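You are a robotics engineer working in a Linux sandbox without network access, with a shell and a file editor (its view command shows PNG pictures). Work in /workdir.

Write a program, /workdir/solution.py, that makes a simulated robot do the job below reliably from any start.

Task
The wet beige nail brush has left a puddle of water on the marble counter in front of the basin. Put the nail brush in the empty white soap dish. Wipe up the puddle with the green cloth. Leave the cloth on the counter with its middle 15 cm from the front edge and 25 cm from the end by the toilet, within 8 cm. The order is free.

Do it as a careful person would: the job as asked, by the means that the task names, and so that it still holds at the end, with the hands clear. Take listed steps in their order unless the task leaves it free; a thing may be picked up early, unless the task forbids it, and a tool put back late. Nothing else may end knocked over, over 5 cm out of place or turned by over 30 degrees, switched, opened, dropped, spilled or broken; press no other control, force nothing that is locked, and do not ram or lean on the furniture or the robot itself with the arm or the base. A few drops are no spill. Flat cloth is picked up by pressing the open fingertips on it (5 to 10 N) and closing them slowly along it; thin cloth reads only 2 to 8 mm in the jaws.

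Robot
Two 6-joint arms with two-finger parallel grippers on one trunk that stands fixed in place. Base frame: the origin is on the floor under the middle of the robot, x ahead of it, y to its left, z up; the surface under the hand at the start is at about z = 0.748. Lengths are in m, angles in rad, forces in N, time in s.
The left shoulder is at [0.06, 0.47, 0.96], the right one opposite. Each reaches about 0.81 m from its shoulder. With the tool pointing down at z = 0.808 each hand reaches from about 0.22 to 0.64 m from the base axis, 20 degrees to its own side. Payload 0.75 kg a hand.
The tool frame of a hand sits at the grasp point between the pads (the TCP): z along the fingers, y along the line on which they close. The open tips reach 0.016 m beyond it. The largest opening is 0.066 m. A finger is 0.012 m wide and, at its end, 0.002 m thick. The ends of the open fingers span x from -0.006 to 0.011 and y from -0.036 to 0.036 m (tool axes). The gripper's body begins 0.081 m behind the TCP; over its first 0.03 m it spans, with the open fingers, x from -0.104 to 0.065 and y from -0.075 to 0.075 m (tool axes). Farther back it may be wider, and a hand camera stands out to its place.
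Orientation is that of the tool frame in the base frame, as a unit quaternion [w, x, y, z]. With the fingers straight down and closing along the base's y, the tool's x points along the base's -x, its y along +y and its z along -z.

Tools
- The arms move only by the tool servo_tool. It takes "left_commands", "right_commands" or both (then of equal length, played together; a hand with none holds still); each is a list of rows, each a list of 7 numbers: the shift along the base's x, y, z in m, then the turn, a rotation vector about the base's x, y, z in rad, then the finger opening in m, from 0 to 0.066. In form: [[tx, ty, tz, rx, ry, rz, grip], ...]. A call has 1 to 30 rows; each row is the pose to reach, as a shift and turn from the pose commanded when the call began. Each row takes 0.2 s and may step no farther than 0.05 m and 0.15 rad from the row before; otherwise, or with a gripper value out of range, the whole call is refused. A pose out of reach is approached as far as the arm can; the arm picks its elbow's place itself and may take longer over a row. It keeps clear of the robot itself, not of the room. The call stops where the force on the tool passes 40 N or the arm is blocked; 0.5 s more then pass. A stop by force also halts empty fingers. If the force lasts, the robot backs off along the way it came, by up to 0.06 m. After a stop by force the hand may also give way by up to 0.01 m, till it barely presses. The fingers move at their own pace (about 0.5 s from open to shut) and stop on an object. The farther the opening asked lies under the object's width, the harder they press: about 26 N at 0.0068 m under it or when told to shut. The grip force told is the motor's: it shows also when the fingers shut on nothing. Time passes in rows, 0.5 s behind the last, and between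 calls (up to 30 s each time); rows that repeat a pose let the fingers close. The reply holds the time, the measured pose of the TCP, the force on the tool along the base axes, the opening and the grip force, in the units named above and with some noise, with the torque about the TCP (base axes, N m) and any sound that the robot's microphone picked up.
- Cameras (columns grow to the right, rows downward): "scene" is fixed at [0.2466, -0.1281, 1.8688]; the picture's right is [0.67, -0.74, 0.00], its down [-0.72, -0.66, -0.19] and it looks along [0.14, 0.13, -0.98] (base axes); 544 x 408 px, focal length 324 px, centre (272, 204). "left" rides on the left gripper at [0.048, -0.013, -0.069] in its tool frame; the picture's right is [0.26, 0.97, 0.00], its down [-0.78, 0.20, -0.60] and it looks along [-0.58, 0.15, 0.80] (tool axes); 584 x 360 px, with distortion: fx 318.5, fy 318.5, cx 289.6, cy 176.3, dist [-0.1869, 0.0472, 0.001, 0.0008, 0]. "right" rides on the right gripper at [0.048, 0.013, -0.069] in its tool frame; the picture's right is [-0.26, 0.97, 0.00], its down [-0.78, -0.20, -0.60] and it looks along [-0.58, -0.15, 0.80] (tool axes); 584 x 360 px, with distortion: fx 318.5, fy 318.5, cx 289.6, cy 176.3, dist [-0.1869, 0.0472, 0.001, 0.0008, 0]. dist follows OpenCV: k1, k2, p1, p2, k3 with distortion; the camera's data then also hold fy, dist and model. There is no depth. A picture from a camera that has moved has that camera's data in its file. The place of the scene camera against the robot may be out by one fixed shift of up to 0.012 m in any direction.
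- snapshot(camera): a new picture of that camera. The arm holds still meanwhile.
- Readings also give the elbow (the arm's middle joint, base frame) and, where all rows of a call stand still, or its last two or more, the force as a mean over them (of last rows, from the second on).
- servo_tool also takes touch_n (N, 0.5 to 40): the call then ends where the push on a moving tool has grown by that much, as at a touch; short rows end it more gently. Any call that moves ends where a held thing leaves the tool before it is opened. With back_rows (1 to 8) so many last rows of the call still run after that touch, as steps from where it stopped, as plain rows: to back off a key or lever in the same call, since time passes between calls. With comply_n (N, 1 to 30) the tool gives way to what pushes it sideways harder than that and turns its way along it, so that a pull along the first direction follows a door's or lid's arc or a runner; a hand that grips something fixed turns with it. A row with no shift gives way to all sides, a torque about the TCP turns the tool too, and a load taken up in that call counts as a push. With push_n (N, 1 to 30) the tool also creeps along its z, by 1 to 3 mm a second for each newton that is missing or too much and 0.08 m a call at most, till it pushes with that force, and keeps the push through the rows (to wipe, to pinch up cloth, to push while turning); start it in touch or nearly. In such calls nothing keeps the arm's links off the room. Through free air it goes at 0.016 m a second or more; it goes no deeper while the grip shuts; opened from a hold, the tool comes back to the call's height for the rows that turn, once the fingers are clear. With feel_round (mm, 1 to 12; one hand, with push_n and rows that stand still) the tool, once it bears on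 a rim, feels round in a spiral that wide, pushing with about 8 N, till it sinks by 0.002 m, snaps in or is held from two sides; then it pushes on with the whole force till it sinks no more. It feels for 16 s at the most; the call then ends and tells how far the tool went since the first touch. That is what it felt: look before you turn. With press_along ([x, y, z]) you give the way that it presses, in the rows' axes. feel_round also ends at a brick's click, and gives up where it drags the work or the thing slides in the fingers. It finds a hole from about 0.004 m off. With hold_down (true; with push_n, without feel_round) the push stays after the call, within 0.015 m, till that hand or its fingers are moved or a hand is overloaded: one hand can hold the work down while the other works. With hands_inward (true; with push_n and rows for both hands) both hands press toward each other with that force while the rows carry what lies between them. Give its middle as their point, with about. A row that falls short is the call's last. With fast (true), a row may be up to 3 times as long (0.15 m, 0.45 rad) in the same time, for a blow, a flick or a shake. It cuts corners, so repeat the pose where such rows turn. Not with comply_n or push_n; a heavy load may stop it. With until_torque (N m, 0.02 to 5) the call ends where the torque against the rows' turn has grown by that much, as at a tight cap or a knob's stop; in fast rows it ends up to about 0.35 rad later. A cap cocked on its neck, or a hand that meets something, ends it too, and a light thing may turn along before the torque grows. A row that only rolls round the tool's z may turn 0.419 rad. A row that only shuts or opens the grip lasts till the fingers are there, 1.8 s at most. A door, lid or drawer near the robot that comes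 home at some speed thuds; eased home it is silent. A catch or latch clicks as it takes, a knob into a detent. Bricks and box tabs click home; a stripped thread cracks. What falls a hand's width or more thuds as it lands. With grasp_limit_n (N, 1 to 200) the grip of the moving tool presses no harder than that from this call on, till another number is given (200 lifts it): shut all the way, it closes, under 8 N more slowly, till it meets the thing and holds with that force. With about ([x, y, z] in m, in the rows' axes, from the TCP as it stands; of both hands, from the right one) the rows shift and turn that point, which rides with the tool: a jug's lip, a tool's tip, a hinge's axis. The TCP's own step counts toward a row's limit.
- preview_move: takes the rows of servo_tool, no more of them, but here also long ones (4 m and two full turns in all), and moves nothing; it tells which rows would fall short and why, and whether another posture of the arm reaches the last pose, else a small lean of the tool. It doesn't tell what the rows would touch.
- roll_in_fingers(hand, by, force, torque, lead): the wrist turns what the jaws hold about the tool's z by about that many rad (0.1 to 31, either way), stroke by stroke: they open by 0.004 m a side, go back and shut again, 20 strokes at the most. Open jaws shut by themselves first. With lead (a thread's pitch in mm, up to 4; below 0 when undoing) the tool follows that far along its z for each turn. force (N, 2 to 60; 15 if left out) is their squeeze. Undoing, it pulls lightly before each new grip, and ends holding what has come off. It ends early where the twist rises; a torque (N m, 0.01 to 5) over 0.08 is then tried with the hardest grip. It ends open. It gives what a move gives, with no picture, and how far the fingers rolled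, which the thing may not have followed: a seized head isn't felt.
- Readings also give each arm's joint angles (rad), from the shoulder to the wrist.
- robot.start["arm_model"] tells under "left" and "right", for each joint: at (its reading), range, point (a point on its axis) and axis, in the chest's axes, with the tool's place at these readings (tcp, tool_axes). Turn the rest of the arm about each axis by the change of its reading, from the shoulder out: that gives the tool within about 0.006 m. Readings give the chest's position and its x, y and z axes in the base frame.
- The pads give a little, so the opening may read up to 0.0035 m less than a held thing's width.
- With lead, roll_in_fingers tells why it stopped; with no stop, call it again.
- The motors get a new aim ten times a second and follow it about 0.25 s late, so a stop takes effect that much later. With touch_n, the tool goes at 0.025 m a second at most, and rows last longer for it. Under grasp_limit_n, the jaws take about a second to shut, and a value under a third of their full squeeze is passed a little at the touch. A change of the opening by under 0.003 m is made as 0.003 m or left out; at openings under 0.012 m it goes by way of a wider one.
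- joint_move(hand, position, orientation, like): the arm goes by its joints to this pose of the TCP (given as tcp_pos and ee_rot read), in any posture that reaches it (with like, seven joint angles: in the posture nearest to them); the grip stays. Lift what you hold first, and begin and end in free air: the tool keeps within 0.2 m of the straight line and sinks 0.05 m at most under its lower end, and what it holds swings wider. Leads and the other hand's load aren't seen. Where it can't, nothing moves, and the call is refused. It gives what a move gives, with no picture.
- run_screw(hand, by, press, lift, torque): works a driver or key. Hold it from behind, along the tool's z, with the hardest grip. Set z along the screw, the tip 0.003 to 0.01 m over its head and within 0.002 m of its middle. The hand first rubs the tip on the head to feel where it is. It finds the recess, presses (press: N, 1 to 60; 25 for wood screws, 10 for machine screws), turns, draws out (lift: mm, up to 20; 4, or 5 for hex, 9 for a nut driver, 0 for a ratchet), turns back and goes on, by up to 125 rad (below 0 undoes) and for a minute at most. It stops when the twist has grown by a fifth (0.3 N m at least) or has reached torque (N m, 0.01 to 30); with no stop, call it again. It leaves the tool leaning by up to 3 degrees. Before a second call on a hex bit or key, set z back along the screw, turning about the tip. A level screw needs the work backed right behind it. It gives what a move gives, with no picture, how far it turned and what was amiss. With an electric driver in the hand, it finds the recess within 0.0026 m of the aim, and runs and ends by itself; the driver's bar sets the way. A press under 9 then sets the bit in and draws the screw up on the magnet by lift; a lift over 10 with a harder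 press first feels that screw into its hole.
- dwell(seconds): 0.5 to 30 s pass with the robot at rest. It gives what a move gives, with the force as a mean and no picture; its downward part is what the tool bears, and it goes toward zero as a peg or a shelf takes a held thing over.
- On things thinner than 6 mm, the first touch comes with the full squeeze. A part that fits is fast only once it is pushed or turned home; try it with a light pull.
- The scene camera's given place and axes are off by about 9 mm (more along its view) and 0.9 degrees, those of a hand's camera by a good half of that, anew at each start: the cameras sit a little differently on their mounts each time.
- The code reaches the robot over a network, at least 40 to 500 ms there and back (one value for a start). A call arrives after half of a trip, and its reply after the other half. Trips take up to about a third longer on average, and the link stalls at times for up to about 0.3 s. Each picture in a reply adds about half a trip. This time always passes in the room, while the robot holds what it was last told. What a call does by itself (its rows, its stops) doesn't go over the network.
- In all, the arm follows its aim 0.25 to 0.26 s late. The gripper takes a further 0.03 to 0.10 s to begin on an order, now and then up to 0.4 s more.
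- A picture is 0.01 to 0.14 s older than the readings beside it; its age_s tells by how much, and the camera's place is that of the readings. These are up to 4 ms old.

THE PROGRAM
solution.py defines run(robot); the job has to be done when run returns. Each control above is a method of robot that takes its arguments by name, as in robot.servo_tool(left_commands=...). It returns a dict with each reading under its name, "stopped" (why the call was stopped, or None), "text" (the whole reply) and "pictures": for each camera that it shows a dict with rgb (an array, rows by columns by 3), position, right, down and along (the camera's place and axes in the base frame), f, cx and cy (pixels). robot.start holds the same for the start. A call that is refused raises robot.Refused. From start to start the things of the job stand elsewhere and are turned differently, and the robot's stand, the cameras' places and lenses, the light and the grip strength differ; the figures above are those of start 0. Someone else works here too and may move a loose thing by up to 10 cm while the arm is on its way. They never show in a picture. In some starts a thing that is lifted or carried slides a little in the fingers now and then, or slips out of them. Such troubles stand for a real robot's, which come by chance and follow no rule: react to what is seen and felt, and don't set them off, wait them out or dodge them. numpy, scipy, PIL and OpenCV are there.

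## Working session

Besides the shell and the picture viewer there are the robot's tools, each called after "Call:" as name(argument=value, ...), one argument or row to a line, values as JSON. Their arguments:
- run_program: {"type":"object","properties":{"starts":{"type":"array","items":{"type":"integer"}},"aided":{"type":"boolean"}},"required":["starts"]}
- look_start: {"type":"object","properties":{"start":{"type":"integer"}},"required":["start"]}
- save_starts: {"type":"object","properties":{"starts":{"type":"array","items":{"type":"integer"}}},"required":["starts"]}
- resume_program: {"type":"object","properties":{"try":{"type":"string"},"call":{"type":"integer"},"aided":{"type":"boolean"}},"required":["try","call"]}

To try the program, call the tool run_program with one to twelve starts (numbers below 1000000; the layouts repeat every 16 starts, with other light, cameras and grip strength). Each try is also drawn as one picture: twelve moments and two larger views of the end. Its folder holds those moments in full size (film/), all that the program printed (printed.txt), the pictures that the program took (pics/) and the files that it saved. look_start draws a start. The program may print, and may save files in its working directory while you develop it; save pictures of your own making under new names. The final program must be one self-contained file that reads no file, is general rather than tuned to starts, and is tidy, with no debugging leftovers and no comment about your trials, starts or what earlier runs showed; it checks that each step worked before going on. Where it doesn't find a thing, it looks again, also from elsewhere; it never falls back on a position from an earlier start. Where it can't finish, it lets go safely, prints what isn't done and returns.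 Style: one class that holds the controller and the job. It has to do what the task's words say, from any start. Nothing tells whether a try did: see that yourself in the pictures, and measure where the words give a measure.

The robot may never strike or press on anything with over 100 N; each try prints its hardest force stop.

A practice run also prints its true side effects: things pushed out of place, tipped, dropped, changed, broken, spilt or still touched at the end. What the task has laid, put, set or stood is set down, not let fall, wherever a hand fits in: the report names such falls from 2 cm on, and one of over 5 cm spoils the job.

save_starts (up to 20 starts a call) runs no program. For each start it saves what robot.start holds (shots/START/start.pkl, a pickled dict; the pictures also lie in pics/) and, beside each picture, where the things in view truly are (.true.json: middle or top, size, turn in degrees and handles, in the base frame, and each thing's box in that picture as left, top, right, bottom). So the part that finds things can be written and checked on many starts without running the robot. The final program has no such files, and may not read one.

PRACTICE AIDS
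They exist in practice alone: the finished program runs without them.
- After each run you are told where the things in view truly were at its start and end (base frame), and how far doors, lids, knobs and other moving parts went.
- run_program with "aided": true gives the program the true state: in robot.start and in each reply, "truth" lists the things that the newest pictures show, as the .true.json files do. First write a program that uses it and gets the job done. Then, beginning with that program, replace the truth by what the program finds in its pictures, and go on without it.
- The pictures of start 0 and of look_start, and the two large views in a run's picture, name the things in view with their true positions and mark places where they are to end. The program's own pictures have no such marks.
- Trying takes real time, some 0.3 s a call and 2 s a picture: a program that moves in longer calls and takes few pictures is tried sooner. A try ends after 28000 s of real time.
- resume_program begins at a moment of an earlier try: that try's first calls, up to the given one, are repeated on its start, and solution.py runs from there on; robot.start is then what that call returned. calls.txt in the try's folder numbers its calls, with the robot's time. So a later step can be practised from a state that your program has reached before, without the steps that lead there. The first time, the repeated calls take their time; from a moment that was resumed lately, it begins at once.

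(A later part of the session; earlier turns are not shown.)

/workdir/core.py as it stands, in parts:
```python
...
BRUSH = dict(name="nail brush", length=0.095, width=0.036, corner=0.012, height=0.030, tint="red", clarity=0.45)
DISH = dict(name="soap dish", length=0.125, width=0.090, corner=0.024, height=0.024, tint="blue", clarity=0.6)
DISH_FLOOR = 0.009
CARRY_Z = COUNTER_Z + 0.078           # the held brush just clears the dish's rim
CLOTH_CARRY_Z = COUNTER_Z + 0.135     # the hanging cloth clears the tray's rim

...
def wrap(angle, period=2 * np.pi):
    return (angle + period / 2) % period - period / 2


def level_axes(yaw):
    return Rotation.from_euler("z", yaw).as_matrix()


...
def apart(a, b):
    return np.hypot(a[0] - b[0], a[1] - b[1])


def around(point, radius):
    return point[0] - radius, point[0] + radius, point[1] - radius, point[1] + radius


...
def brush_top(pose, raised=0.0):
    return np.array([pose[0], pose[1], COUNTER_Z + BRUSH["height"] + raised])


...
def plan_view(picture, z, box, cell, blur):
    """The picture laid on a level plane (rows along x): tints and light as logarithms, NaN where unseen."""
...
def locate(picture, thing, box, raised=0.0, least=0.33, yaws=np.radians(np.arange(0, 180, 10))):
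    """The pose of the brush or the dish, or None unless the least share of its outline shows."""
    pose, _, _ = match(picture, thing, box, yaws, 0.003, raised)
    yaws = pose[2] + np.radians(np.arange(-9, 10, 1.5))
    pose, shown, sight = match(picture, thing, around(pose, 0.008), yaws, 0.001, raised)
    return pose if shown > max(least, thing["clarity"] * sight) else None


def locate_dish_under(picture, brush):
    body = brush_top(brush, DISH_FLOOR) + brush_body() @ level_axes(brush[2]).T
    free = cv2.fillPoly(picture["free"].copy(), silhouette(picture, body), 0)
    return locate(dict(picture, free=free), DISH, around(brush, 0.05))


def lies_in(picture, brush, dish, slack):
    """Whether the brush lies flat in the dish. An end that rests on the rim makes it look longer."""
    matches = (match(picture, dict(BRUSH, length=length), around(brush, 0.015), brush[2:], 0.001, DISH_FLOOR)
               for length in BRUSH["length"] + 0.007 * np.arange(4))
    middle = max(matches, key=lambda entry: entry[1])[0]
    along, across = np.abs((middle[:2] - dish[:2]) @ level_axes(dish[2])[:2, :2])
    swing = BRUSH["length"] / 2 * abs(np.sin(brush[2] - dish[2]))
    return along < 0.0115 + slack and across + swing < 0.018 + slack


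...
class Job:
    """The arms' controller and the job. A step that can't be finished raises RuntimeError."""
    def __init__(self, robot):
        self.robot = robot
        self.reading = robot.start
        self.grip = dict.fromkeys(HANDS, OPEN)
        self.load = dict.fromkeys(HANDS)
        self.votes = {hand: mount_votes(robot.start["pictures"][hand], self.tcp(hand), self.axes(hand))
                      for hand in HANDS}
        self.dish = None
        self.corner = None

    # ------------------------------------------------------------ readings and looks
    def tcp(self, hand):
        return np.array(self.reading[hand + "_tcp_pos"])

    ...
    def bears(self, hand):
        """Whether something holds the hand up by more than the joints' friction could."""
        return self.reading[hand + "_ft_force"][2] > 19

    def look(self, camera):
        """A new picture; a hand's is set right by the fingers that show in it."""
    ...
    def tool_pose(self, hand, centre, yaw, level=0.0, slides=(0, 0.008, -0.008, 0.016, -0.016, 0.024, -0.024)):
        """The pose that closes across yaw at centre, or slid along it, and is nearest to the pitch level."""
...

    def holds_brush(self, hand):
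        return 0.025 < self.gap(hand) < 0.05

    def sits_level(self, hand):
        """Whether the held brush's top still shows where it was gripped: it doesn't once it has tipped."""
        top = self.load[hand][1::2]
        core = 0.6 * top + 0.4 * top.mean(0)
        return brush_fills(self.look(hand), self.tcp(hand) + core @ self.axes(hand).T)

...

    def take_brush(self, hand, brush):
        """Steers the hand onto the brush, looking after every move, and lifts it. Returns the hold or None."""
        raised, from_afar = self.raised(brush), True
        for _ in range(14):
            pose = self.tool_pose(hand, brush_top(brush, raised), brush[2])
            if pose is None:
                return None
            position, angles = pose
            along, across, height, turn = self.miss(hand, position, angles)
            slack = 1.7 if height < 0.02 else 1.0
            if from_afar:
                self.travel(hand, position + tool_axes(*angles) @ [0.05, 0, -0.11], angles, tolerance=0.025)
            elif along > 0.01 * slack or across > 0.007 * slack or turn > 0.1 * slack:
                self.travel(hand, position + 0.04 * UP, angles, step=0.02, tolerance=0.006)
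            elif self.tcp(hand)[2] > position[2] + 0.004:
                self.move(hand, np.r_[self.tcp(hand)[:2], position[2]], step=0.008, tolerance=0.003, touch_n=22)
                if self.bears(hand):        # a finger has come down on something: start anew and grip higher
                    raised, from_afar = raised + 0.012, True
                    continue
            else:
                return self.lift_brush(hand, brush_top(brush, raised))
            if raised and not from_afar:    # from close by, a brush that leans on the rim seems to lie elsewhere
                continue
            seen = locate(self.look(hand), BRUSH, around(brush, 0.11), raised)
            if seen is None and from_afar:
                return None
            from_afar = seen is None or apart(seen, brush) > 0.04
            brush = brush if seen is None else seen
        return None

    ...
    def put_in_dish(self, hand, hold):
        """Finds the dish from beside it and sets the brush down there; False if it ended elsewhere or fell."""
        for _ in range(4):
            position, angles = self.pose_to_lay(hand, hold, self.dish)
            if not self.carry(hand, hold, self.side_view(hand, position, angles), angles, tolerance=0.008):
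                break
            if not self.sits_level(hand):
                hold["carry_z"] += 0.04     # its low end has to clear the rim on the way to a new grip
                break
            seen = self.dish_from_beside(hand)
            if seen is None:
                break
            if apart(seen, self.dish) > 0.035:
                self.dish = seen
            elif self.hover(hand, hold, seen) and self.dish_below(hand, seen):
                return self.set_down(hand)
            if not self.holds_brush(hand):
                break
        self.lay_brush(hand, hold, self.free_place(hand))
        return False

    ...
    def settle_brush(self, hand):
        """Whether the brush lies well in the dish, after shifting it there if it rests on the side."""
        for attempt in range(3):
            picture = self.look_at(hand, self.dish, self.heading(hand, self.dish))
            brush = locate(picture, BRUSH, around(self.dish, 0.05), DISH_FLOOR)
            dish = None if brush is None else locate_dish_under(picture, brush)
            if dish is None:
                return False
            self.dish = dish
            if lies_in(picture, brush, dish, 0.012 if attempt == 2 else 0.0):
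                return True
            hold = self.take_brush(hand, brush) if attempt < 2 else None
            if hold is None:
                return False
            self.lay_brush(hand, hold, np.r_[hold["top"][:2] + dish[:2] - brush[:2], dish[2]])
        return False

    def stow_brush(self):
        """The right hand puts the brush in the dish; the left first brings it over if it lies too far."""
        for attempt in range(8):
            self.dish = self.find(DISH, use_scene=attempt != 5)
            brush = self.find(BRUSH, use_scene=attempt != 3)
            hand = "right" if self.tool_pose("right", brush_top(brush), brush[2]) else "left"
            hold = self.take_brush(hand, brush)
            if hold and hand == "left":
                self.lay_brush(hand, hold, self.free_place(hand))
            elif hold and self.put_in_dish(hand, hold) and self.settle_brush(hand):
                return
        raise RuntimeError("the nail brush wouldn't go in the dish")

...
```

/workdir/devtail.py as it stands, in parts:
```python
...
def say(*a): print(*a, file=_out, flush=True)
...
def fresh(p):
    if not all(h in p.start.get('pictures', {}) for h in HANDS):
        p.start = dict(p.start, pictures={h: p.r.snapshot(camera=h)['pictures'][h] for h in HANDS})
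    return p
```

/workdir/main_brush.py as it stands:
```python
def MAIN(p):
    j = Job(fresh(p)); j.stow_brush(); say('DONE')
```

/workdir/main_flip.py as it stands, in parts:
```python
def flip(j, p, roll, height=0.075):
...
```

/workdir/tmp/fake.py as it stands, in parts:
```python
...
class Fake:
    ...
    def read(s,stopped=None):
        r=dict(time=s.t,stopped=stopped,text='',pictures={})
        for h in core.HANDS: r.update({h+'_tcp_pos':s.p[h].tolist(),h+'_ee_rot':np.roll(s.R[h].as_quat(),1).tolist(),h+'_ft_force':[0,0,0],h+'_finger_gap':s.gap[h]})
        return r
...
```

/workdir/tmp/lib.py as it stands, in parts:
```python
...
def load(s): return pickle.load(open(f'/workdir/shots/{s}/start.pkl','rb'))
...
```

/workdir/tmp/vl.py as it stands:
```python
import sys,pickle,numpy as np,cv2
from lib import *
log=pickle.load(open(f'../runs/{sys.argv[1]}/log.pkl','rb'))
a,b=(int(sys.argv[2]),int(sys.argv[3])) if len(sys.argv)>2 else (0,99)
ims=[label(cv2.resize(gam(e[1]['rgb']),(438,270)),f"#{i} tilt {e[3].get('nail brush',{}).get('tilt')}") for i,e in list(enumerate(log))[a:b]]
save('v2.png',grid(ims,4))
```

```bash
cd /workdir && diff <(head -816 solution.py) core.py; tail -n +817 solution.py | tail -80; cat tmp/scen.py | head -150
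```

```text
        import sys
        f = sys._getframe(2); names = []
        while f and len(names) < 4:
            if 'self' in f.f_locals and isinstance(f.f_locals['self'], Job) and f.f_code.co_name not in ('servo', 'look', 'glide', 'press', '_look2', 'attempt'): names.append(f.f_code.co_name)
            f = f.f_back
        return '<'.join(names[:3])
    def servo_tool(s, **k):
        t0 = _time.time(); r = s.r.servo_tool(**k); s.last = r; s.take(r); s.n += 1
        h = 'left' if 'left_commands' in k else 'right'; rows = k[h + '_commands']
        y, p, ro = Rotation.from_matrix(Rotation.from_quat(np.roll(r[h + '_ee_rot'], -1)).as_matrix() * [-1, 1, -1]).as_euler('ZYX', degrees=True)
        t = {t['name']: t for t in r.get('truth', []) if 'centre' in t}; b = ''
        if 'nail brush' in t and 0.025 < r[h + '_finger_gap'] < 0.05:
            b = 'inhand %s tilt %s' % (_r((np.array(t['nail brush']['centre']) - r[h + '_tcp_pos']) @ level_axes(np.radians(y)) * 1000, 0), t['nail brush']['tilt'])
        if h == 'left' and 'green cloth' in t and r[h + '_finger_gap'] < 0.025:
            c = t['green cloth']; b = 'cloth %s top %s' % (_r((np.array(c['centre']) - r[h + '_tcp_pos']) * 1000, 0), c.get('top_z'))
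        say('%3d %5.1f %s n%-2d d%s -> %s %s F%s gap %.4f %s %s %s [%s] %.0fs' % (s.n, r['time'], h[0], len(rows), _r(rows[-1][:3]), _r(r[h + '_tcp_pos'], 4), [int(y), int(-p), int(ro)], _r(r[h + '_ft_force'], 0), r[h + '_finger_gap'], b,
            (r['stopped'] or '')[:110], 'REACH' if 'out of reach' in r['text'] or 'fell short' in r['text'] else '', s.who(), _time.time() - t0))
        if r.get('sound'): say('      sound', r['sound'])
        return r
    def snapshot(s, **k):
        r = s.r.snapshot(**k); s.take(r); s.n += 1
        say('%3d snap %s #%d [%s]' % (s.n, k['camera'], len(_log), s.who()), [(n[:5], t['centre'], t.get('yaw'), t.get('tilt')) for n, t in s.T.items() if any(u['name'] == n for u in r.get('truth', []))])
        return r
    def __getattr__(s, n): return getattr(s.r, n)
_look = Job.look
def _look2(self, camera):
    p = _look(self, camera); q = dict(p); q['free'] = np.uint8(p['free'])
    _log.append((camera, q, {k: v for k, v in self.reading.items() if k not in ('pictures', 'text')}, dict(self.robot.T), self.robot.who())); return p
Job.look = _look2
_match = match
def match(picture, thing, box, yaws, cell, raised=0.0):
    r = _match(picture, thing, box, yaws, cell, raised)
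    if cell < 0.002: say('      %s %s %d shown %.2f sight %.2f' % ('brush' if thing is BRUSH else 'dish', _r(r[0][:2]), np.degrees(wrap(r[0][2], np.pi)), r[1], r[2]))
    return r
def _wrap(name):
    f = globals()[name]
    def g(*a, **k):
        r = f(*a, **k)
        say('      %s ->' % name, None if r is None else (_r(r) if np.size(r) < 5 else ('n', len(r), _r(np.min(r, 0)), _r(np.max(r, 0)))))
        return r
    globals()[name] = g
for _n in ('locate_cloth', 'locate_puddle', 'locate_corner', 'lies_in', 'locate_drops'):
    if _n in globals(): _wrap(_n)
def run(robot):
    p = Proxy(robot)
    try:
        MAIN(p)
    except Exception:
        import traceback; say(traceback.format_exc()); print(traceback.format_exc()[-300:])
    finally:
        _pickle.dump(_log, open('log.pkl', 'wb'))
def fresh(p):
    if not all(h in p.start.get('pictures', {}) for h in HANDS):
        p.start = dict(p.start, pictures={h: p.r.snapshot(camera=h)['pictures'][h] for h in HANDS})
    return p
def flip(j, p, roll, height=0.075):
    h = 'right'
    for _ in range(4):
        j.dish = j.find(DISH); hold = j.take_brush(h, j.find(BRUSH))
        if hold: break
    else: raise RuntimeError('no hold')
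    place = np.array([0.30, -0.06 if j.dish[1] < -0.2 else 0.02, 0.0])
    j.carry(h, hold, place, (0, 0, 0))
    j.move(h, np.array([*place[:2], COUNTER_Z + height]), (0, 0, 0), step=0.01)
    j.move(h, np.array([*place[:2], COUNTER_Z + height]), (0, 0, roll), step=0.01)
    j.press_down(h, 3); j.let_go(h); j.rise(h, 0.9); j.park()
def MAIN(p):
    j = Job(fresh(p)); h = 'right'
    def truth():
        b = p.T['nail brush']; say('TRUTH', b); return np.array([*b['centre'][:2], np.radians(b['yaw'])])
    roll = [1.25, 1.4, 1.55][int(p.start['right_tcp_pos'][1] * 1e4) % 3]; say('ROLL', roll)
    flip(j, p, roll); j.look('scene'); b = truth()
    pos, ang = j.tool_pose(h, brush_top(b, -0.008), b[2])
    j.travel(h, pos + tool_axes(*ang) @ [0.05, 0, -0.11], ang, tolerance=0.025); j.look(h)
    j.travel(h, pos + 0.04 * UP, ang, step=0.02, tolerance=0.004); j.look(h)
    j.move(h, pos, step=0.008, tolerance=0.003); j.look(h)
    hold = j.lift_brush(h, brush_top(b, -0.008)); say('HOLD', hold); j.look(h)
    if hold:
        j.lay_brush(h, hold, j.dish); j.look_at(h, j.dish, j.heading(h, j.dish))
    j.park(); j.look('scene'); truth(); say('DONE')
import sys,os,io,contextlib,tempfile,numpy as np,multiprocessing as mp
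sys.path.insert(0,'/workdir/tmp'); os.environ['OMP_NUM_THREADS']='1'
def one(a):
    name,layout,seed=a
    os.makedirs(f'/tmp/sc/{name}{layout}',exist_ok=True); os.chdir(f'/tmp/sc/{name}{layout}')
    import fake,soltest,core,cv2; cv2.setNumThreads(1); rng=np.random.default_rng(seed)
    def shove(what):
        def f(s):
            for _ in range(200):
                a=rng.uniform(0,6.28); p=getattr(s,what).copy(); p[:2]+=rng.uniform(.05,.1)*np.array([np.cos(a),np.sin(a)])
                if len(p)>2: p[2]+=rng.uniform(-.5,.5)
                other=s.dish if what=='brush' else s.brush
                if what=='cloth' or (.24<p[0]<(.5 if p[1]<-.15 else .4) and p[1]>-.55 and (core.apart(p,other)>.11 or s.held['right'])): setattr(s,what,p); return
        return f
    near=lambda what,r:(lambda s,h: core.apart(s.p[h],getattr(s,what))<r and s.p[h][2]<.9 and (what!='dish' or s.held[h]=='brush'))
    ev=dict(dishfar=[(near('dish',.16),shove('dish'))],dishnear=[(near('dish',.05),shove('dish'))],brush=[(near('brush',.03),shove('brush'))],
        cloth=[(near('cloth',.03),shove('cloth'))],slipdish=[(near('dish',.05),'slip')],slipcloth=[(lambda s,h:s.held[h]=='cloth' and s.p[h][0]<.5,'slip')],
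        slipwipe=[(lambda s,h:s.held[h]=='cloth' and len(s.water)<100,'slip')]).get(name,[])
    f=fake.Fake(layout,events=ev)
    if name=='hide': f.hide={'dish','brush','cloth','puddle'}
    o=io.StringIO()
    with contextlib.redirect_stdout(o): soltest.run(f)
    v=f.verdict(); ok=v['inside']<.012 and v['water']==0 and v['cloth']<.03 and not v['held'] and not o.getvalue()
    return f"{name}{layout} ok {v['calls']} {'(unfired)' if v['left'] else ''}" if ok else f"\n!! {name}{layout} {v} {o.getvalue()}\n"
if __name__=='__main__':
    jobs=[(n,l,l) for a in sys.argv[1:] for n,ls in [a.split(':')] for l in (range(16) if ls=='*' else map(int,ls.split(',')))]
    with mp.Pool(os.cpu_count(),maxtasksperchild=1) as P: print('; '.join(P.map(one,jobs,1)))
```

```bash
cd /workdir/tmp && cat > tk3.py <<'EOF'
import pickle,glob,sys,numpy as np,cv2,multiprocessing as mp
sys.path.insert(0,'..')
from core import *
cv2.setNumThreads(1)
def one(d):
    out=[]
    try: log=pickle.load(open(d+'/log.pkl','rb'))
    except Exception: return out
    for i,(cam,p,r,T,who) in enumerate(log):
        b=T.get('nail brush')
        if not b or b['tilt']<150 or cam=='scene' or r[cam+'_finger_gap']<0.06: continue
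        if apart(r[cam+'_tcp_pos'],b['centre'])>0.13: continue
        p=dict(p,free=np.float32(p['free'])); rr=0.009 if b['centre'][2]>0.77 else 0
        s='%s %2d camz %.3f dish %d: '%(d[8:],i,p['position'][2],rr>0)
        for low in (0,0.008,0.012,0.016):
            pose=locate(p,BRUSH,around(b['centre'],0.1),rr-low)
            if pose is None: s+='      none      |'; continue
            y=np.radians(b['yaw']); t=Rotation.from_quat(np.roll(r[cam+'_ee_rot'],-1)).as_matrix()[:,0]
            if -t[:2]@[np.cos(y),np.sin(y)]<0: y+=np.pi
            e=(pose[:2]-b['centre'][:2])@level_axes(y)[:2,:2]*1000
            s+=' %4.0f %4.0f %4.0f |'%(*e,np.degrees(wrap(pose[2]-y,np.pi)))
        out.append(s)
    return out
if __name__=='__main__':
    with mp.Pool() as P: print('\n'.join(sum(P.map(one,sorted(glob.glob('../runs/02[3-6]_*'))),[])))
EOF
python3 tk3.py
```

```text
024_start126  2 camz 0.944 dish 0:   -12   -1    1 |   -7   -2    1 |   -6   -2    1 |   -6   -2   -0 |
024_start126  3 camz 0.879 dish 0:   -13    0   -0 |   -4   -1    1 |   -0   -1    1 |    5   -2    1 |
024_start126  4 camz 0.840 dish 0:       none      |   -9    1    1 |   -1    0    1 |      none      |
024_start126  9 camz 0.963 dish 0:    -6    0    0 |   -3   -0   -1 |   -1   -1   -1 |   -0   -1    0 |
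024_start126 10 camz 0.888 dish 0:   -13    1   -1 |   -5   -0   -1 |    1   -0    2 |    3   -1    2 |
024_start126 11 camz 0.849 dish 0:       none      |      none      |  -31   -0    0 |  -30   -0    0 |
024_start126 12 camz 0.942 dish 0:    -7    1   -3 |   -2    1   -2 |    0    0    1 |    2    0    0 |
026_start83  6 camz 0.957 dish 0:    -6   13   -1 |   -2   13   -1 |   -2   13   -1 |   -3   13   -1 |
026_start83  7 camz 0.876 dish 0:       none      |  -15   13   -3 |  -12   12   -0 |   -9   11    1 |
026_start83  8 camz 0.833 dish 0:   -31   15   -5 |  -23   13   -3 |  -18   13   -0 |  -15   11   -0 |
026_start83  9 camz 0.878 dish 0:       none      |  -14   13   -0 |  -11   12   -0 |   -9   11   -0 |
```

```bash
cd /workdir && python3 - <<'EOF'
s=open('core.py').read()
def rep(a,b):
    global s
    assert s.count(a)==1,(s.count(a),a)
    s=s.replace(a,b)
rep('''DISH_FLOOR = 0.009
''','''DISH_FLOOR = 0.009
BACK_DROP = 0.010                     # the brush's outline and grip are that much lower when it lies on its back
''')
rep('''def locate_dish_under(picture, brush):''','''def shows_bristles(picture, brush, raised):
    """Whether the brush's upper side is rough, and so not its smooth wooden back."""
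    fine, coarse = (plan_view(picture, brush_top(brush, raised)[2], around(brush, 0.04), 0.0005, blur)
                    for blur in (0.0005, 0.002))
    offset = (np.stack([fine["x"], fine["y"]], -1) - brush[:2]) @ level_axes(brush[2])[:2, :2]
    core = fine["seen"] & np.all(np.abs(offset) < (0.03, 0.01), -1)
    return core.any() and np.median(np.abs(fine["light"] - coarse["light"])[core]) > 0.04


def locate_dish_under(picture, brush):''')
rep('''def lies_in(picture, brush, dish, slack):''','''def lies_in(picture, brush, raised, dish, slack):''')
rep('''around(brush, 0.015), brush[2:], 0.001, DISH_FLOOR)''','''around(brush, 0.015), brush[2:], 0.001, raised)''')
rep('''        self.dish = None
        self.corner = None
''','''        self.on_back = False
        self.dish = None
        self.corner = None
''')
rep('''    def holds_brush(self, hand):''','''    def lowered(self):
        return BACK_DROP if self.on_back else 0.0

    def holds_brush(self, hand):''')
rep('''    def take_brush(self, hand, brush):''','''    def see_brush(self, picture, box, raised):
        """The brush's pose in a hand's picture, or None. Notes whether it has rolled onto its back."""
        brush = locate(picture, BRUSH, box, raised)
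        if brush is None:
            return None
        self.on_back = shows_bristles(picture, brush, raised)
        return locate(picture, BRUSH, box, raised - BACK_DROP) if self.on_back else brush

    def pose_to_grip(self, hand, brush, raised=0.0):
        return self.tool_pose(hand, brush_top(brush, raised - self.lowered()), brush[2])

    def take_brush(self, hand, brush):''')
rep('''            pose = self.tool_pose(hand, brush_top(brush, raised), brush[2])
''','''            pose = self.pose_to_grip(hand, brush, raised)
''')
rep('''                if self.bears(hand):        # a finger has come down on something: start anew and grip higher
                    raised, from_afar = raised + 0.012, True
                    continue
''','''                if self.bears(hand) and self.tcp(hand)[2] > position[2] + 0.004:
                    raised, from_afar = raised + 0.012, True    # a finger has come down on something: grip higher
                    continue
''')
rep('''            if raised and not from_afar:    # from close by, a brush that leans on the rim seems to lie elsewhere
                continue
            seen = locate(self.look(hand), BRUSH, around(brush, 0.11), raised)
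''','''            if (raised or self.on_back) and not from_afar:
                continue                    # from close by, a brush on the rim or on its back seems to lie elsewhere
            seen = self.see_brush(self.look(hand), around(brush, 0.11), raised)
''')
rep('''            if not self.sits_level(hand):
''','''            if not (self.on_back or self.sits_level(hand)):
''')
rep('''            brush = locate(picture, BRUSH, around(self.dish, 0.05), DISH_FLOOR)
''','''            brush = self.see_brush(picture, around(self.dish, 0.05), DISH_FLOOR)
''')
rep('''lies_in(picture, brush, dish, 0.012 if attempt == 2 else 0.0)''','''lies_in(picture, brush, DISH_FLOOR - self.lowered(), dish, 0.012 if attempt == 2 else 0.0)''')
rep('''            hand = "right" if self.tool_pose("right", brush_top(brush), brush[2]) else "left"
''','''            hand = "right" if self.pose_to_grip("right", brush) else "left"
''')
open('core.py','w').write(s)
t=open('devtail.py').read()
t=t.replace("'lies_in', 'locate_drops'","'lies_in', 'locate_drops', 'shows_bristles'")
open('devtail.py','w').write(t)
EOF
awk 'length>120' core.py; cat core.py devtail.py main_brush.py > solution.py; python3 -c "import solution" && rm -f out.txt; cat tmp/show.sh
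```

```text
#!/bin/bash
# compact view of a log
sed -E "s/, /,/g; s/_look2<//; s/stopped in row ([0-9]+) \([a-z]+ hand\): (.{30})[^[]*/STOP\1 \2 /; s/\('(top v|tap |white|pop-u|blue )[^)]*\),?//g; s/ +/ /g" "$1/out.txt" | cut -c1-${2:-175}
```

Call:
resume_program(
  try="022_start126",
  call=19,
  aided=true,
)

```text
start 126: the program ran to its end; ended at 65 s after 28 calls; force stops 0; side effects: none; picture: runs/027_start126/film.png
truly, at the start (base frame, m): nail brush middle [0.346, 0.073, 0.765], turned -129.0 degrees; soap dish top [0.424, -0.157, 0.758], turned -155.0 degrees; green cloth middle [0.638, 0.422, 0.76], its own corners [[0.647, 0.51, 0.752], [0.696, 0.467, 0.754], [0.662, 0.517, 0.752], [0.618, 0.451, 0.757]], 21% lying open; counter front strip top [0.285, -0.15, 0.748], turned -90.0 degrees; soap dish middle [0.424, -0.157, 0.76], turned -155.0 degrees; white tray middle [0.73, 0.45, 0.756], turned -88.0 degrees
truly, at the end (base frame, m): nail brush middle [0.427, -0.158, 0.774], turned -159.0 degrees; soap dish top [0.424, -0.157, 0.758], turned -155.0 degrees; green cloth middle [0.638, 0.422, 0.76], its own corners [[0.647, 0.51, 0.752], [0.696, 0.467, 0.754], [0.662, 0.517, 0.752], [0.618, 0.451, 0.757]], 21% lying open; counter front strip top [0.285, -0.15, 0.748], turned -90.0 degrees; soap dish middle [0.424, -0.157, 0.76], turned -155.0 degrees
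truly, parts that move: pop-up drain stopper slides from 0 (shut) to 10 (open) mm: -0 at the start, -0 to -0 on the way, -0 at the end
```

```bash
cd /workdir/tmp && bash show.sh ../runs/027_start126 150; python3 vl.py 027_start126
```

```text
 1 snap scene #0 [search<find<stow_brush] [('nail ',[0.391,0.039,0.765],-121.0,180),('green',[0.638,0.422,0.76],None,None),]
 dish [0.416,-0.176] 22 shown 0.98 sight 1.00
 2 snap scene #1 [search<find<stow_brush] [('nail ',[0.391,0.039,0.765],-121.0,180),('green',[0.638,0.422,0.76],None,None),]
 brush [0.391,0.018] 58 shown 0.80 sight 1.00
 3 36.5 r n16 d[0.06,0.607,-0.109] -> [0.3588,-0.0392,0.8879] [57,4,0] F[-10.0,-16.0,-2.0] gap 0.0661 [move<travel<take_brush] 3s
 4 snap right #2 [take_brush<stow_brush] [('nail ',[0.391,0.039,0.765],-121.0,180),('green',[0.638,0.422,0.76],None,None),('soap ',[0.424,-0.157,0.76]
 brush [0.387,0.028] 59 shown 0.75 sight 1.00
 shows_bristles -> 1.0
 brush [0.39,0.033] 59 shown 0.72 sight 1.00
 5 38.8 r n6 d[0.031,0.072,-0.079] -> [0.3879,0.0305,0.8079] [60,8,0] F[-12.0,-17.0,3.0] gap 0.0661 [move<travel<take_brush] 2s
 6 41.0 r n5 d[0.0,0.0,-0.04] -> [0.3899,0.0343,0.7702] [60,9,0] F[-1.0,0.0,6.0] gap 0.0661 [move<take_brush<stow_brush] 2s
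 7 41.9 r n1 d[-0.002,-0.004,-0.002] -> [0.3892,0.0326,0.7682] [60,8,0] F[-2.0,-3.0,4.0] gap 0.0661 [move<take_brush<stow_brush] 1s
 8 43.4 r n1 d[0.0,0.0,0.0] -> [0.3897,0.0319,0.7676] [60,8,0] F[-1.0,-2.0,4.0] gap 0.0350 inhand [7.0,0.0,-3.0] tilt 180 [set_grip<lift_brush<take_br
 9 44.6 r n3 d[0.0,0.0,0.058] -> [0.3832,0.0222,0.7968] [60,5,0] F[-1.0,-1.0,-9.0] gap 0.0350 inhand [6.0,-1.0,-3.0] tilt 178 [move<rise<lift_brush] 1
 10 45.7 r n2 d[0.007,0.01,0.029] -> [0.3915,0.0337,0.825] [60,8,0] F[-2.0,-1.0,-9.0] gap 0.0350 inhand [6.0,-0.0,-2.0] tilt 179 [move<rise<lift_brush
 11 snap right #3 [side_view<put_in_dish<stow_brush] [('nail ',[0.395,0.039,0.823],-119.0,179),('green',[0.638,0.422,0.76],None,None),('soap ',[0.424,
 12 47.7 r n6 d[-0.057,-0.13,-0.012] -> [0.3371,-0.093,0.8312] [22,9,-1] F[10.0,14.0,-5.0] gap 0.0350 inhand [8.0,-1.0,-2.0] tilt 177 [move<carry<put_
 13 snap right #4 [dish_from_beside<put_in_dish<stow_brush] [('nail ',[0.344,-0.092,0.829],-157.0,177),('green',[0.638,0.422,0.76],None,None),('soap '
 dish [0.422,-0.157] 21 shown 0.30 sight 0.31
 14 49.6 r n5 d[0.084,-0.064,-0.011] -> [0.4171,-0.1553,0.8334] [21,9,0] F[-11.0,-9.0,3.0] gap 0.0350 inhand [8.0,-1.0,-4.0] tilt 179 [move<carry<hove
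 15 51.0 r n4 d[0.001,-0.005,-0.034] -> [0.4215,-0.1572,0.8013] [21,9,0] F[0.0,2.0,6.0] gap 0.0350 inhand [8.0,-1.0,-4.0] tilt 178 [move<hover<put_in_
 16 51.9 r n1 d[-0.004,-0.003,-0.002] -> [0.4196,-0.1601,0.7994] [21,8,0] F[1.0,0.0,2.0] gap 0.0350 inhand [9.0,-1.0,-4.0] tilt 177 [move<hover<put_in
 17 snap right #5 [dish_below<put_in_dish<stow_brush] [('nail ',[0.427,-0.158,0.795],-159.0,177),('green',[0.638,0.422,0.76],None,None),('soap ',[0.42
 dish [0.424,-0.156] 25 shown 0.13 sight 0.14
 18 54.7 r n10 d[0.0,0.0,0.0] -> [0.4195,-0.1602,0.7786] [21,8,0] F[-3.0,-1.0,14.0] gap 0.0350 inhand [8.0,-1.0,-5.0] tilt 180 [press_down<set_down<pu
 19 57.4 r n10 d[0.0,0.0,0.0] -> [0.4196,-0.1602,0.7786] [21,8,0] F[-0.0,0.0,12.0] gap 0.0350 inhand [8.0,-1.0,-5.0] tilt 180 [press_down<set_down<put
 20 59.2 r n1 d[0.0,0.0,0.0] -> [0.4191,-0.1605,0.7787] [21,8,0] F[-4.0,-4.0,-0.0] gap 0.0528 [set_grip<let_go<set_down] 2s
 21 60.5 r n3 d[0.0,0.0,0.04] -> [0.413,-0.1672,0.7945] [21,6,-1] F[2.0,0.0,-9.0] gap 0.0528 [move<rise<let_go] 1s
 22 61.5 r n2 d[0.006,0.007,0.024] -> [0.4189,-0.1594,0.8179] [21,8,0] F[-2.0,0.0,-8.0] gap 0.0528 [move<rise<let_go] 1s
 23 62.5 r n1 d[0.0,0.0,0.0] -> [0.4196,-0.1585,0.8203] [21,8,0] F[-2.0,-1.0,-8.0] gap 0.0661 [set_grip<let_go<set_down] 1s
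 24 63.6 r n2 d[0.0,0.0,0.038] -> [0.4201,-0.1585,0.8563] [21,8,0] F[-2.0,-1.0,-7.0] gap 0.0661 [move<rise<travel] 1s
 25 64.6 r n2 d[-0.05,-0.037,0.027] -> [0.381,-0.1905,0.8898] [22,1,0] F[11.0,11.0,-3.0] gap 0.0661 [move<travel<look_at] 1s
 26 snap right #6 [look_at<settle_brush<stow_brush] [('nail ',[0.427,-0.158,0.774],-159.0,180),('green',[0.638,0.422,0.76],None,None),('soap ',[0.424,
 brush [0.421,-0.163] 20 shown 0.84 sight 1.00
 shows_bristles -> 1.0
 brush [0.426,-0.16] 21 shown 0.88 sight 1.00
 dish [0.424,-0.158] 22 shown 0.76 sight 0.78
 dish [0.426,-0.16] 21 shown 0.88 sight 1.00
 dish [0.427,-0.16] 21 shown 0.80 sight 1.00
 dish [0.43,-0.159] 21 shown 0.73 sight 1.00
 dish [0.434,-0.157] 21 shown 0.70 sight 1.00
 lies_in -> 1.0
DONE
```

View /workdir/tmp/v2.png

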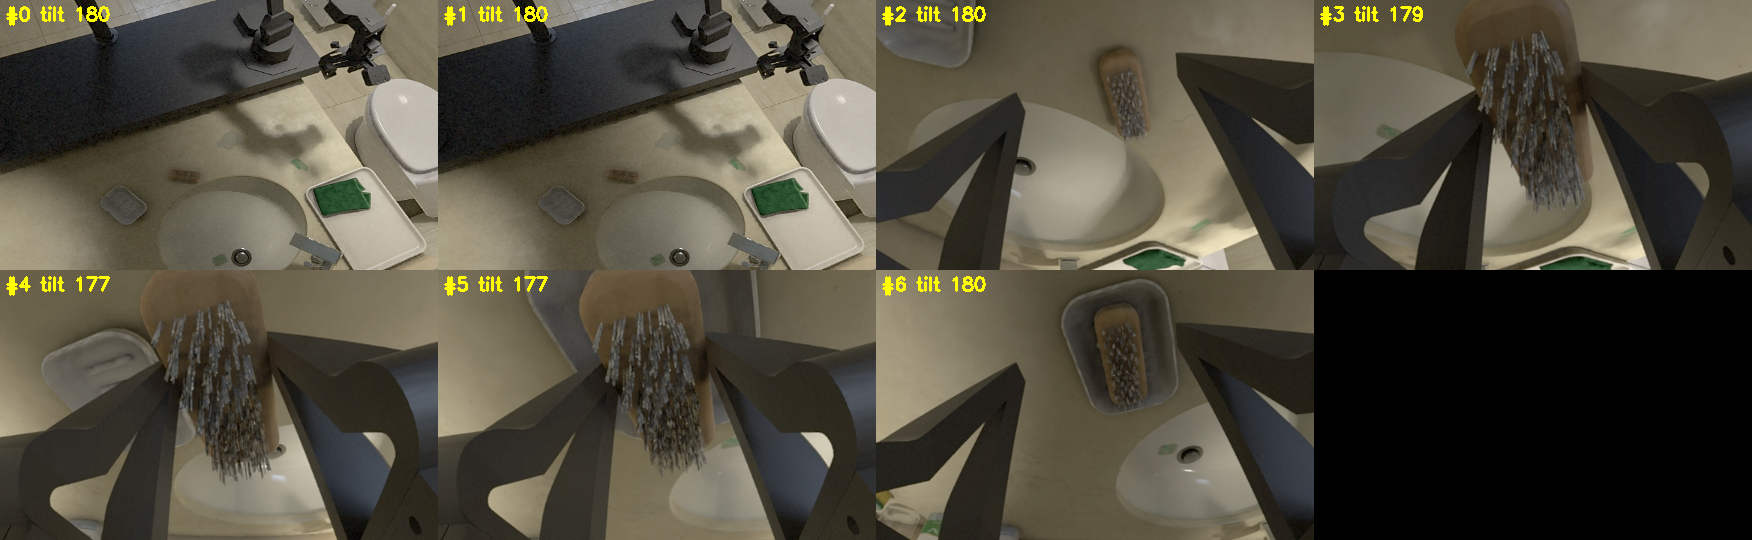

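```bash
cd /workdir && cat > main_flip2.py <<'EOF'
def MAIN(p):
    j = Job(fresh(p)); flip(j, p, 1.4); j.look('scene'); say('TRUTH', p.T['nail brush'])
    j.stow_brush(); say('DONE', j.on_back)
EOF
cat core.py devtail.py main_flip.py main_flip2.py > solution.py
```

```text
(no output)
```

Call:
run_program(
  starts=[83,118,116,77,111,119,91,59],
  aided=true,
)

```text
start 83: the program ran to its end; ended at 90 s after 53 calls; force stops 0; side effects: none; picture: runs/028_start83/film.png
truly, at the start (base frame, m): nail brush middle [0.364, 0.041, 0.765], turned -26.0 degrees; soap dish top [0.394, -0.239, 0.758], turned -96.0 degrees; green cloth middle [0.688, 0.372, 0.76], its own corners [[0.697, 0.46, 0.752], [0.746, 0.417, 0.754], [0.712, 0.467, 0.752], [0.668, 0.401, 0.757]], 21% lying open; counter front strip top [0.335, -0.2, 0.748], turned -90.0 degrees; soap dish middle [0.394, -0.239, 0.76], turned -96.0 degrees
truly, at the end (base frame, m): nail brush middle [0.394, -0.238, 0.774], turned 88.0 degrees; soap dish top [0.394, -0.239, 0.758], turned -96.0 degrees; green cloth middle [0.688, 0.372, 0.76], its own corners [[0.697, 0.46, 0.752], [0.746, 0.417, 0.754], [0.712, 0.467, 0.752], [0.668, 0.401, 0.757]], 21% lying open; counter front strip top [0.335, -0.2, 0.748], turned -90.0 degrees; soap dish middle [0.394, -0.239, 0.76], turned -96.0 degrees; towel ring middle [0.156, 0.385, 0.604], turned to 0.0 degrees (shut 0.0, open 100.0)
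truly, parts that move: towel ring turns from 0 (shut) to 100 (open) degrees: 0 at the start, 0 to 0 on the way, 0 at the end; pop-up drain stopper slides from 0 (shut) to 10 (open) mm: -0 at the start, -0 to -0 on the way, -0 at the end

start 118: the program ran to its end; ended at 78 s after 61 calls; force stops 0; side effects: none; picture: runs/028_start118/film.png
truly, at the start (base frame, m): nail brush middle [0.268, 0.01, 0.765], turned 42.0 degrees; soap dish top [0.42, -0.214, 0.758], turned -43.0 degrees; green cloth middle [0.638, 0.372, 0.76], its own corners [[0.647, 0.46, 0.752], [0.696, 0.417, 0.754], [0.662, 0.467, 0.752], [0.618, 0.401, 0.757]], 21% lying open; counter front strip top [0.285, -0.2, 0.748], turned -90.0 degrees; soap dish middle [0.42, -0.214, 0.76], turned -43.0 degrees
truly, at the end (base frame, m): nail brush middle [0.413, -0.224, 0.774], turned -49.0 degrees; soap dish top [0.416, -0.217, 0.758], turned -43.0 degrees; green cloth middle [0.638, 0.372, 0.76], its own corners [[0.647, 0.46, 0.752], [0.696, 0.417, 0.754], [0.662, 0.467, 0.752], [0.618, 0.401, 0.757]], 21% lying open; counter front strip top [0.285, -0.2, 0.748], turned -90.0 degrees; soap dish middle [0.416, -0.217, 0.76], turned -43.0 degrees
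truly, parts that move: pop-up drain stopper slides from 0 (shut) to 10 (open) mm: -0 at the start, -0 to -0 on the way, -0 at the end; tap lever turns from 0 (shut) to 40 (open) degrees: -0 at the start, -0 to -0 on the way, -0 at the end; soap pump bottle pump slides from 0 (shut) to 13 (open) mm: -0 at the start, -0 to -0 on the way, -0 at the end

start 116: the program ran to its end; ended at 103 s after 75 calls; force stops 0; side effects: none; picture: runs/028_start116/film.png
truly, at the start (base frame, m): nail brush middle [0.34, -0.067, 0.765], turned 111.0 degrees; soap dish top [0.391, -0.265, 0.758], turned 115.0 degrees; green cloth middle [0.638, 0.372, 0.76], its own corners [[0.647, 0.46, 0.752], [0.696, 0.417, 0.754], [0.662, 0.467, 0.752], [0.618, 0.401, 0.757]], 21% lying open; counter front strip top [0.285, -0.2, 0.748], turned -90.0 degrees; soap dish middle [0.391, -0.265, 0.76], turned 115.0 degrees; white tray middle [0.73, 0.4, 0.756], turned -88.0 degrees
truly, at the end (base frame, m): nail brush middle [0.382, -0.262, 0.774], turned 116.0 degrees; soap dish top [0.388, -0.267, 0.758], turned 116.0 degrees; green cloth middle [0.638, 0.372, 0.76], its own corners [[0.647, 0.46, 0.752], [0.696, 0.417, 0.754], [0.662, 0.467, 0.752], [0.618, 0.401, 0.757]], 21% lying open; counter front strip top [0.285, -0.2, 0.748], turned -90.0 degrees; soap dish middle [0.388, -0.267, 0.76], turned 116.0 degrees; soap pump bottle pump middle [0.847, -0.36, 0.906], slid to -0.0 (shut 0.0, open 0.013)
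truly, parts that move: pop-up drain stopper slides from 0 (shut) to 10 (open) mm: -0 at the start, -0 to -0 on the way, -0 at the end; soap pump bottle pump slides from 0 (shut) to 13 (open) mm: -0 at the start, -0 to -0 on the way, -0 at the end

start 77: the program ran to its end; ended at 96 s after 71 calls; force stops 0; side effects: none; picture: runs/028_start77/film.png
truly, at the start (base frame, m): nail brush middle [0.236, -0.161, 0.765], turned -51.0 degrees; soap dish top [0.276, -0.432, 0.758], turned -145.0 degrees; green cloth middle [0.638, 0.372, 0.76], its own corners [[0.647, 0.46, 0.752], [0.696, 0.417, 0.754], [0.662, 0.467, 0.752], [0.618, 0.401, 0.757]], 21% lying open; counter front strip top [0.285, -0.2, 0.748], turned -90.0 degrees; soap dish middle [0.276, -0.432, 0.76], turned -145.0 degrees
truly, at the end (base frame, m): nail brush middle [0.272, -0.434, 0.774], turned -141.0 degrees; soap dish top [0.276, -0.432, 0.758], turned -145.0 degrees; green cloth middle [0.638, 0.372, 0.76], its own corners [[0.647, 0.46, 0.752], [0.696, 0.417, 0.754], [0.662, 0.467, 0.752], [0.618, 0.401, 0.757]], 21% lying open; counter front strip top [0.285, -0.2, 0.748], turned -90.0 degrees; soap dish middle [0.276, -0.432, 0.76], turned -145.0 degrees; blue cloth middle [0.559, -0.734, 0.749], its own corners [[0.412, -0.879, 0.749], [0.693, -0.881, 0.749], [0.701, -0.598, 0.749], [0.419, -0.595, 0.749]], 100% lying open
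truly, parts that move: pop-up drain stopper slides from 0 (shut) to 10 (open) mm: -0 at the start, -0 to -0 on the way, -0 at the end

start 111: the program ran to its end; ended at 94 s after 53 calls; force stops 0; side effects: none; picture: runs/028_start111/film.png
truly, at the start (base frame, m): nail brush middle [0.33, -0.093, 0.765], turned 13.0 degrees; soap dish top [0.369, -0.226, 0.758], turned 22.0 degrees; green cloth middle [0.638, 0.372, 0.76], its own corners [[0.647, 0.46, 0.752], [0.696, 0.417, 0.754], [0.662, 0.467, 0.752], [0.618, 0.401, 0.757]], 21% lying open; counter front strip top [0.285, -0.2, 0.748], turned -90.0 degrees; soap dish middle [0.369, -0.226, 0.76], turned 22.0 degrees; white tray middle [0.73, 0.4, 0.756], turned -88.0 degrees; tap lever middle [0.798, 0.197, 0.844], turned to -0.0 degrees (shut 0.0, open 40.0); tap temperature dial middle [0.817, 0.196, 0.836], turned to 0.0 degrees (shut 0.0, open 90.0)
truly, at the end (base frame, m): nail brush middle [0.379, -0.224, 0.774], turned 21.0 degrees; soap dish top [0.371, -0.225, 0.758], turned 22.0 degrees; green cloth middle [0.638, 0.372, 0.76], its own corners [[0.647, 0.46, 0.752], [0.696, 0.417, 0.754], [0.662, 0.467, 0.752], [0.618, 0.401, 0.757]], 21% lying open; counter front strip top [0.285, -0.2, 0.748], turned -90.0 degrees; soap dish middle [0.371, -0.225, 0.76], turned 22.0 degrees
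truly, parts that move: tap lever turns from 0 (shut) to 40 (open) degrees: -0 at the start, -0 to -0 on the way, -0 at the end; tap temperature dial turns from 0 (shut) to 90 (open) degrees: 0 at the start, 0 to 0 on the way, 0 at the end; pop-up drain stopper slides from 0 (shut) to 10 (open) mm: -0 at the start, -0 to -0 on the way, -0 at the end

start 119: the program ran to its end; ended at 556 s after 371 calls; force stops 0; side effects: none; picture: runs/028_start119/film.png
truly, at the start (base frame, m): nail brush middle [0.374, -0.097, 0.765], turned -129.0 degrees; soap dish top [0.376, -0.289, 0.758], turned 80.0 degrees; green cloth middle [0.638, 0.372, 0.76], its own corners [[0.647, 0.46, 0.752], [0.696, 0.417, 0.754], [0.662, 0.467, 0.752], [0.618, 0.401, 0.757]], 21% lying open; counter front strip top [0.285, -0.2, 0.748], turned -90.0 degrees; soap dish middle [0.376, -0.289, 0.76], turned 80.0 degrees
truly, at the end (base frame, m): nail brush middle [0.392, -0.294, 0.775], turned -92.0 degrees; soap dish top [0.38, -0.295, 0.758], turned 82.0 degrees; green cloth middle [0.638, 0.372, 0.76], its own corners [[0.647, 0.46, 0.752], [0.696, 0.417, 0.754], [0.662, 0.467, 0.752], [0.618, 0.401, 0.757]], 21% lying open; counter front strip top [0.285, -0.2, 0.748], turned -90.0 degrees; soap dish middle [0.38, -0.295, 0.76], turned 82.0 degrees
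truly, parts that move: pop-up drain stopper slides from 0 (shut) to 10 (open) mm: -0 at the start, -0 to -0 on the way, -0 at the end
2, in run
    MAIN(p)
    ~~~~^^^
  File "solution.py", line 924, in MAIN
    j.stow_brush(); say('DONE', j.on_back)
    ~~~~~~~~~~~~^^
  File "solution.py", line 683, in stow_brush
    raise RuntimeError("the nail brush wouldn't go in the dish")
RuntimeError: the nail brush wouldn't go in the dish

start 91: the program ran to its end; ended at 121 s after 82 calls; force stops 0; side effects: none; picture: runs/028_start91/film.png
truly, at the start (base frame, m): nail brush middle [0.295, 0.073, 0.765], turned 163.0 degrees; soap dish top [0.249, -0.108, 0.758], turned 6.0 degrees; green cloth middle [0.638, 0.372, 0.76], its own corners [[0.647, 0.46, 0.752], [0.696, 0.417, 0.754], [0.662, 0.467, 0.752], [0.618, 0.401, 0.757]], 21% lying open; counter front strip top [0.285, -0.2, 0.748], turned -90.0 degrees; soap dish middle [0.249, -0.108, 0.76], turned 6.0 degrees; white tray middle [0.73, 0.4, 0.756], turned -88.0 degrees
truly, at the end (base frame, m): nail brush middle [0.246, -0.123, 0.774], turned -177.0 degrees; soap dish top [0.247, -0.117, 0.758], turned 3.0 degrees; green cloth middle [0.638, 0.372, 0.76], its own corners [[0.647, 0.46, 0.752], [0.696, 0.417, 0.754], [0.662, 0.467, 0.752], [0.618, 0.401, 0.757]], 21% lying open; counter front strip top [0.285, -0.2, 0.748], turned -90.0 degrees; soap dish middle [0.247, -0.117, 0.76], turned 3.0 degrees
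truly, parts that move: pop-up drain stopper slides from 0 (shut) to 10 (open) mm: -0 at the start, -0 to -0 on the way, -0 at the end

start 59: the program ran to its end; ended at 28 s after 21 calls; force stops 0; side effects: none; picture: runs/028_start59/film.png
truly, at the start (base frame, m): nail brush middle [0.295, 0.073, 0.765], turned 163.0 degrees; soap dish top [0.249, -0.108, 0.758], turned 6.0 degrees; green cloth middle [0.638, 0.372, 0.76], its own corners [[0.647, 0.46, 0.752], [0.696, 0.417, 0.754], [0.662, 0.467, 0.752], [0.618, 0.401, 0.757]], 21% lying open; counter front strip top [0.285, -0.2, 0.748], turned -90.0 degrees; soap dish middle [0.249, -0.108, 0.76], turned 6.0 degrees; white tray middle [0.73, 0.4, 0.756], turned -88.0 degrees
truly, at the end (base frame, m): nail brush middle [0.259, 0.153, 0.765], turned 164.0 degrees; soap dish top [0.249, -0.108, 0.758], turned 6.0 degrees; green cloth middle [0.638, 0.372, 0.76], its own corners [[0.647, 0.46, 0.752], [0.696, 0.417, 0.754], [0.662, 0.467, 0.752], [0.618, 0.401, 0.757]], 21% lying open; counter front strip top [0.285, -0.2, 0.748], turned -90.0 degrees; blue cloth middle [0.559, -0.734, 0.749], its own corners [[0.412, -0.879, 0.749], [0.693, -0.881, 0.749], [0.701, -0.598, 0.749], [0.419, -0.595, 0.749]], 100% lying open
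lution.py", line 923, in MAIN
    j = Job(fresh(p)); flip(j, p, 1.4); j.look('scene'); say('TRUTH', p.T['nail brush'])
                       ~~~~^^^^^^^^^^^
  File "solution.py", line 916, in flip
    else: raise RuntimeError('no hold')
          ^^^^^^^^^^^^^^^^^^^^^^^^^^^^^
RuntimeError: no hold
```

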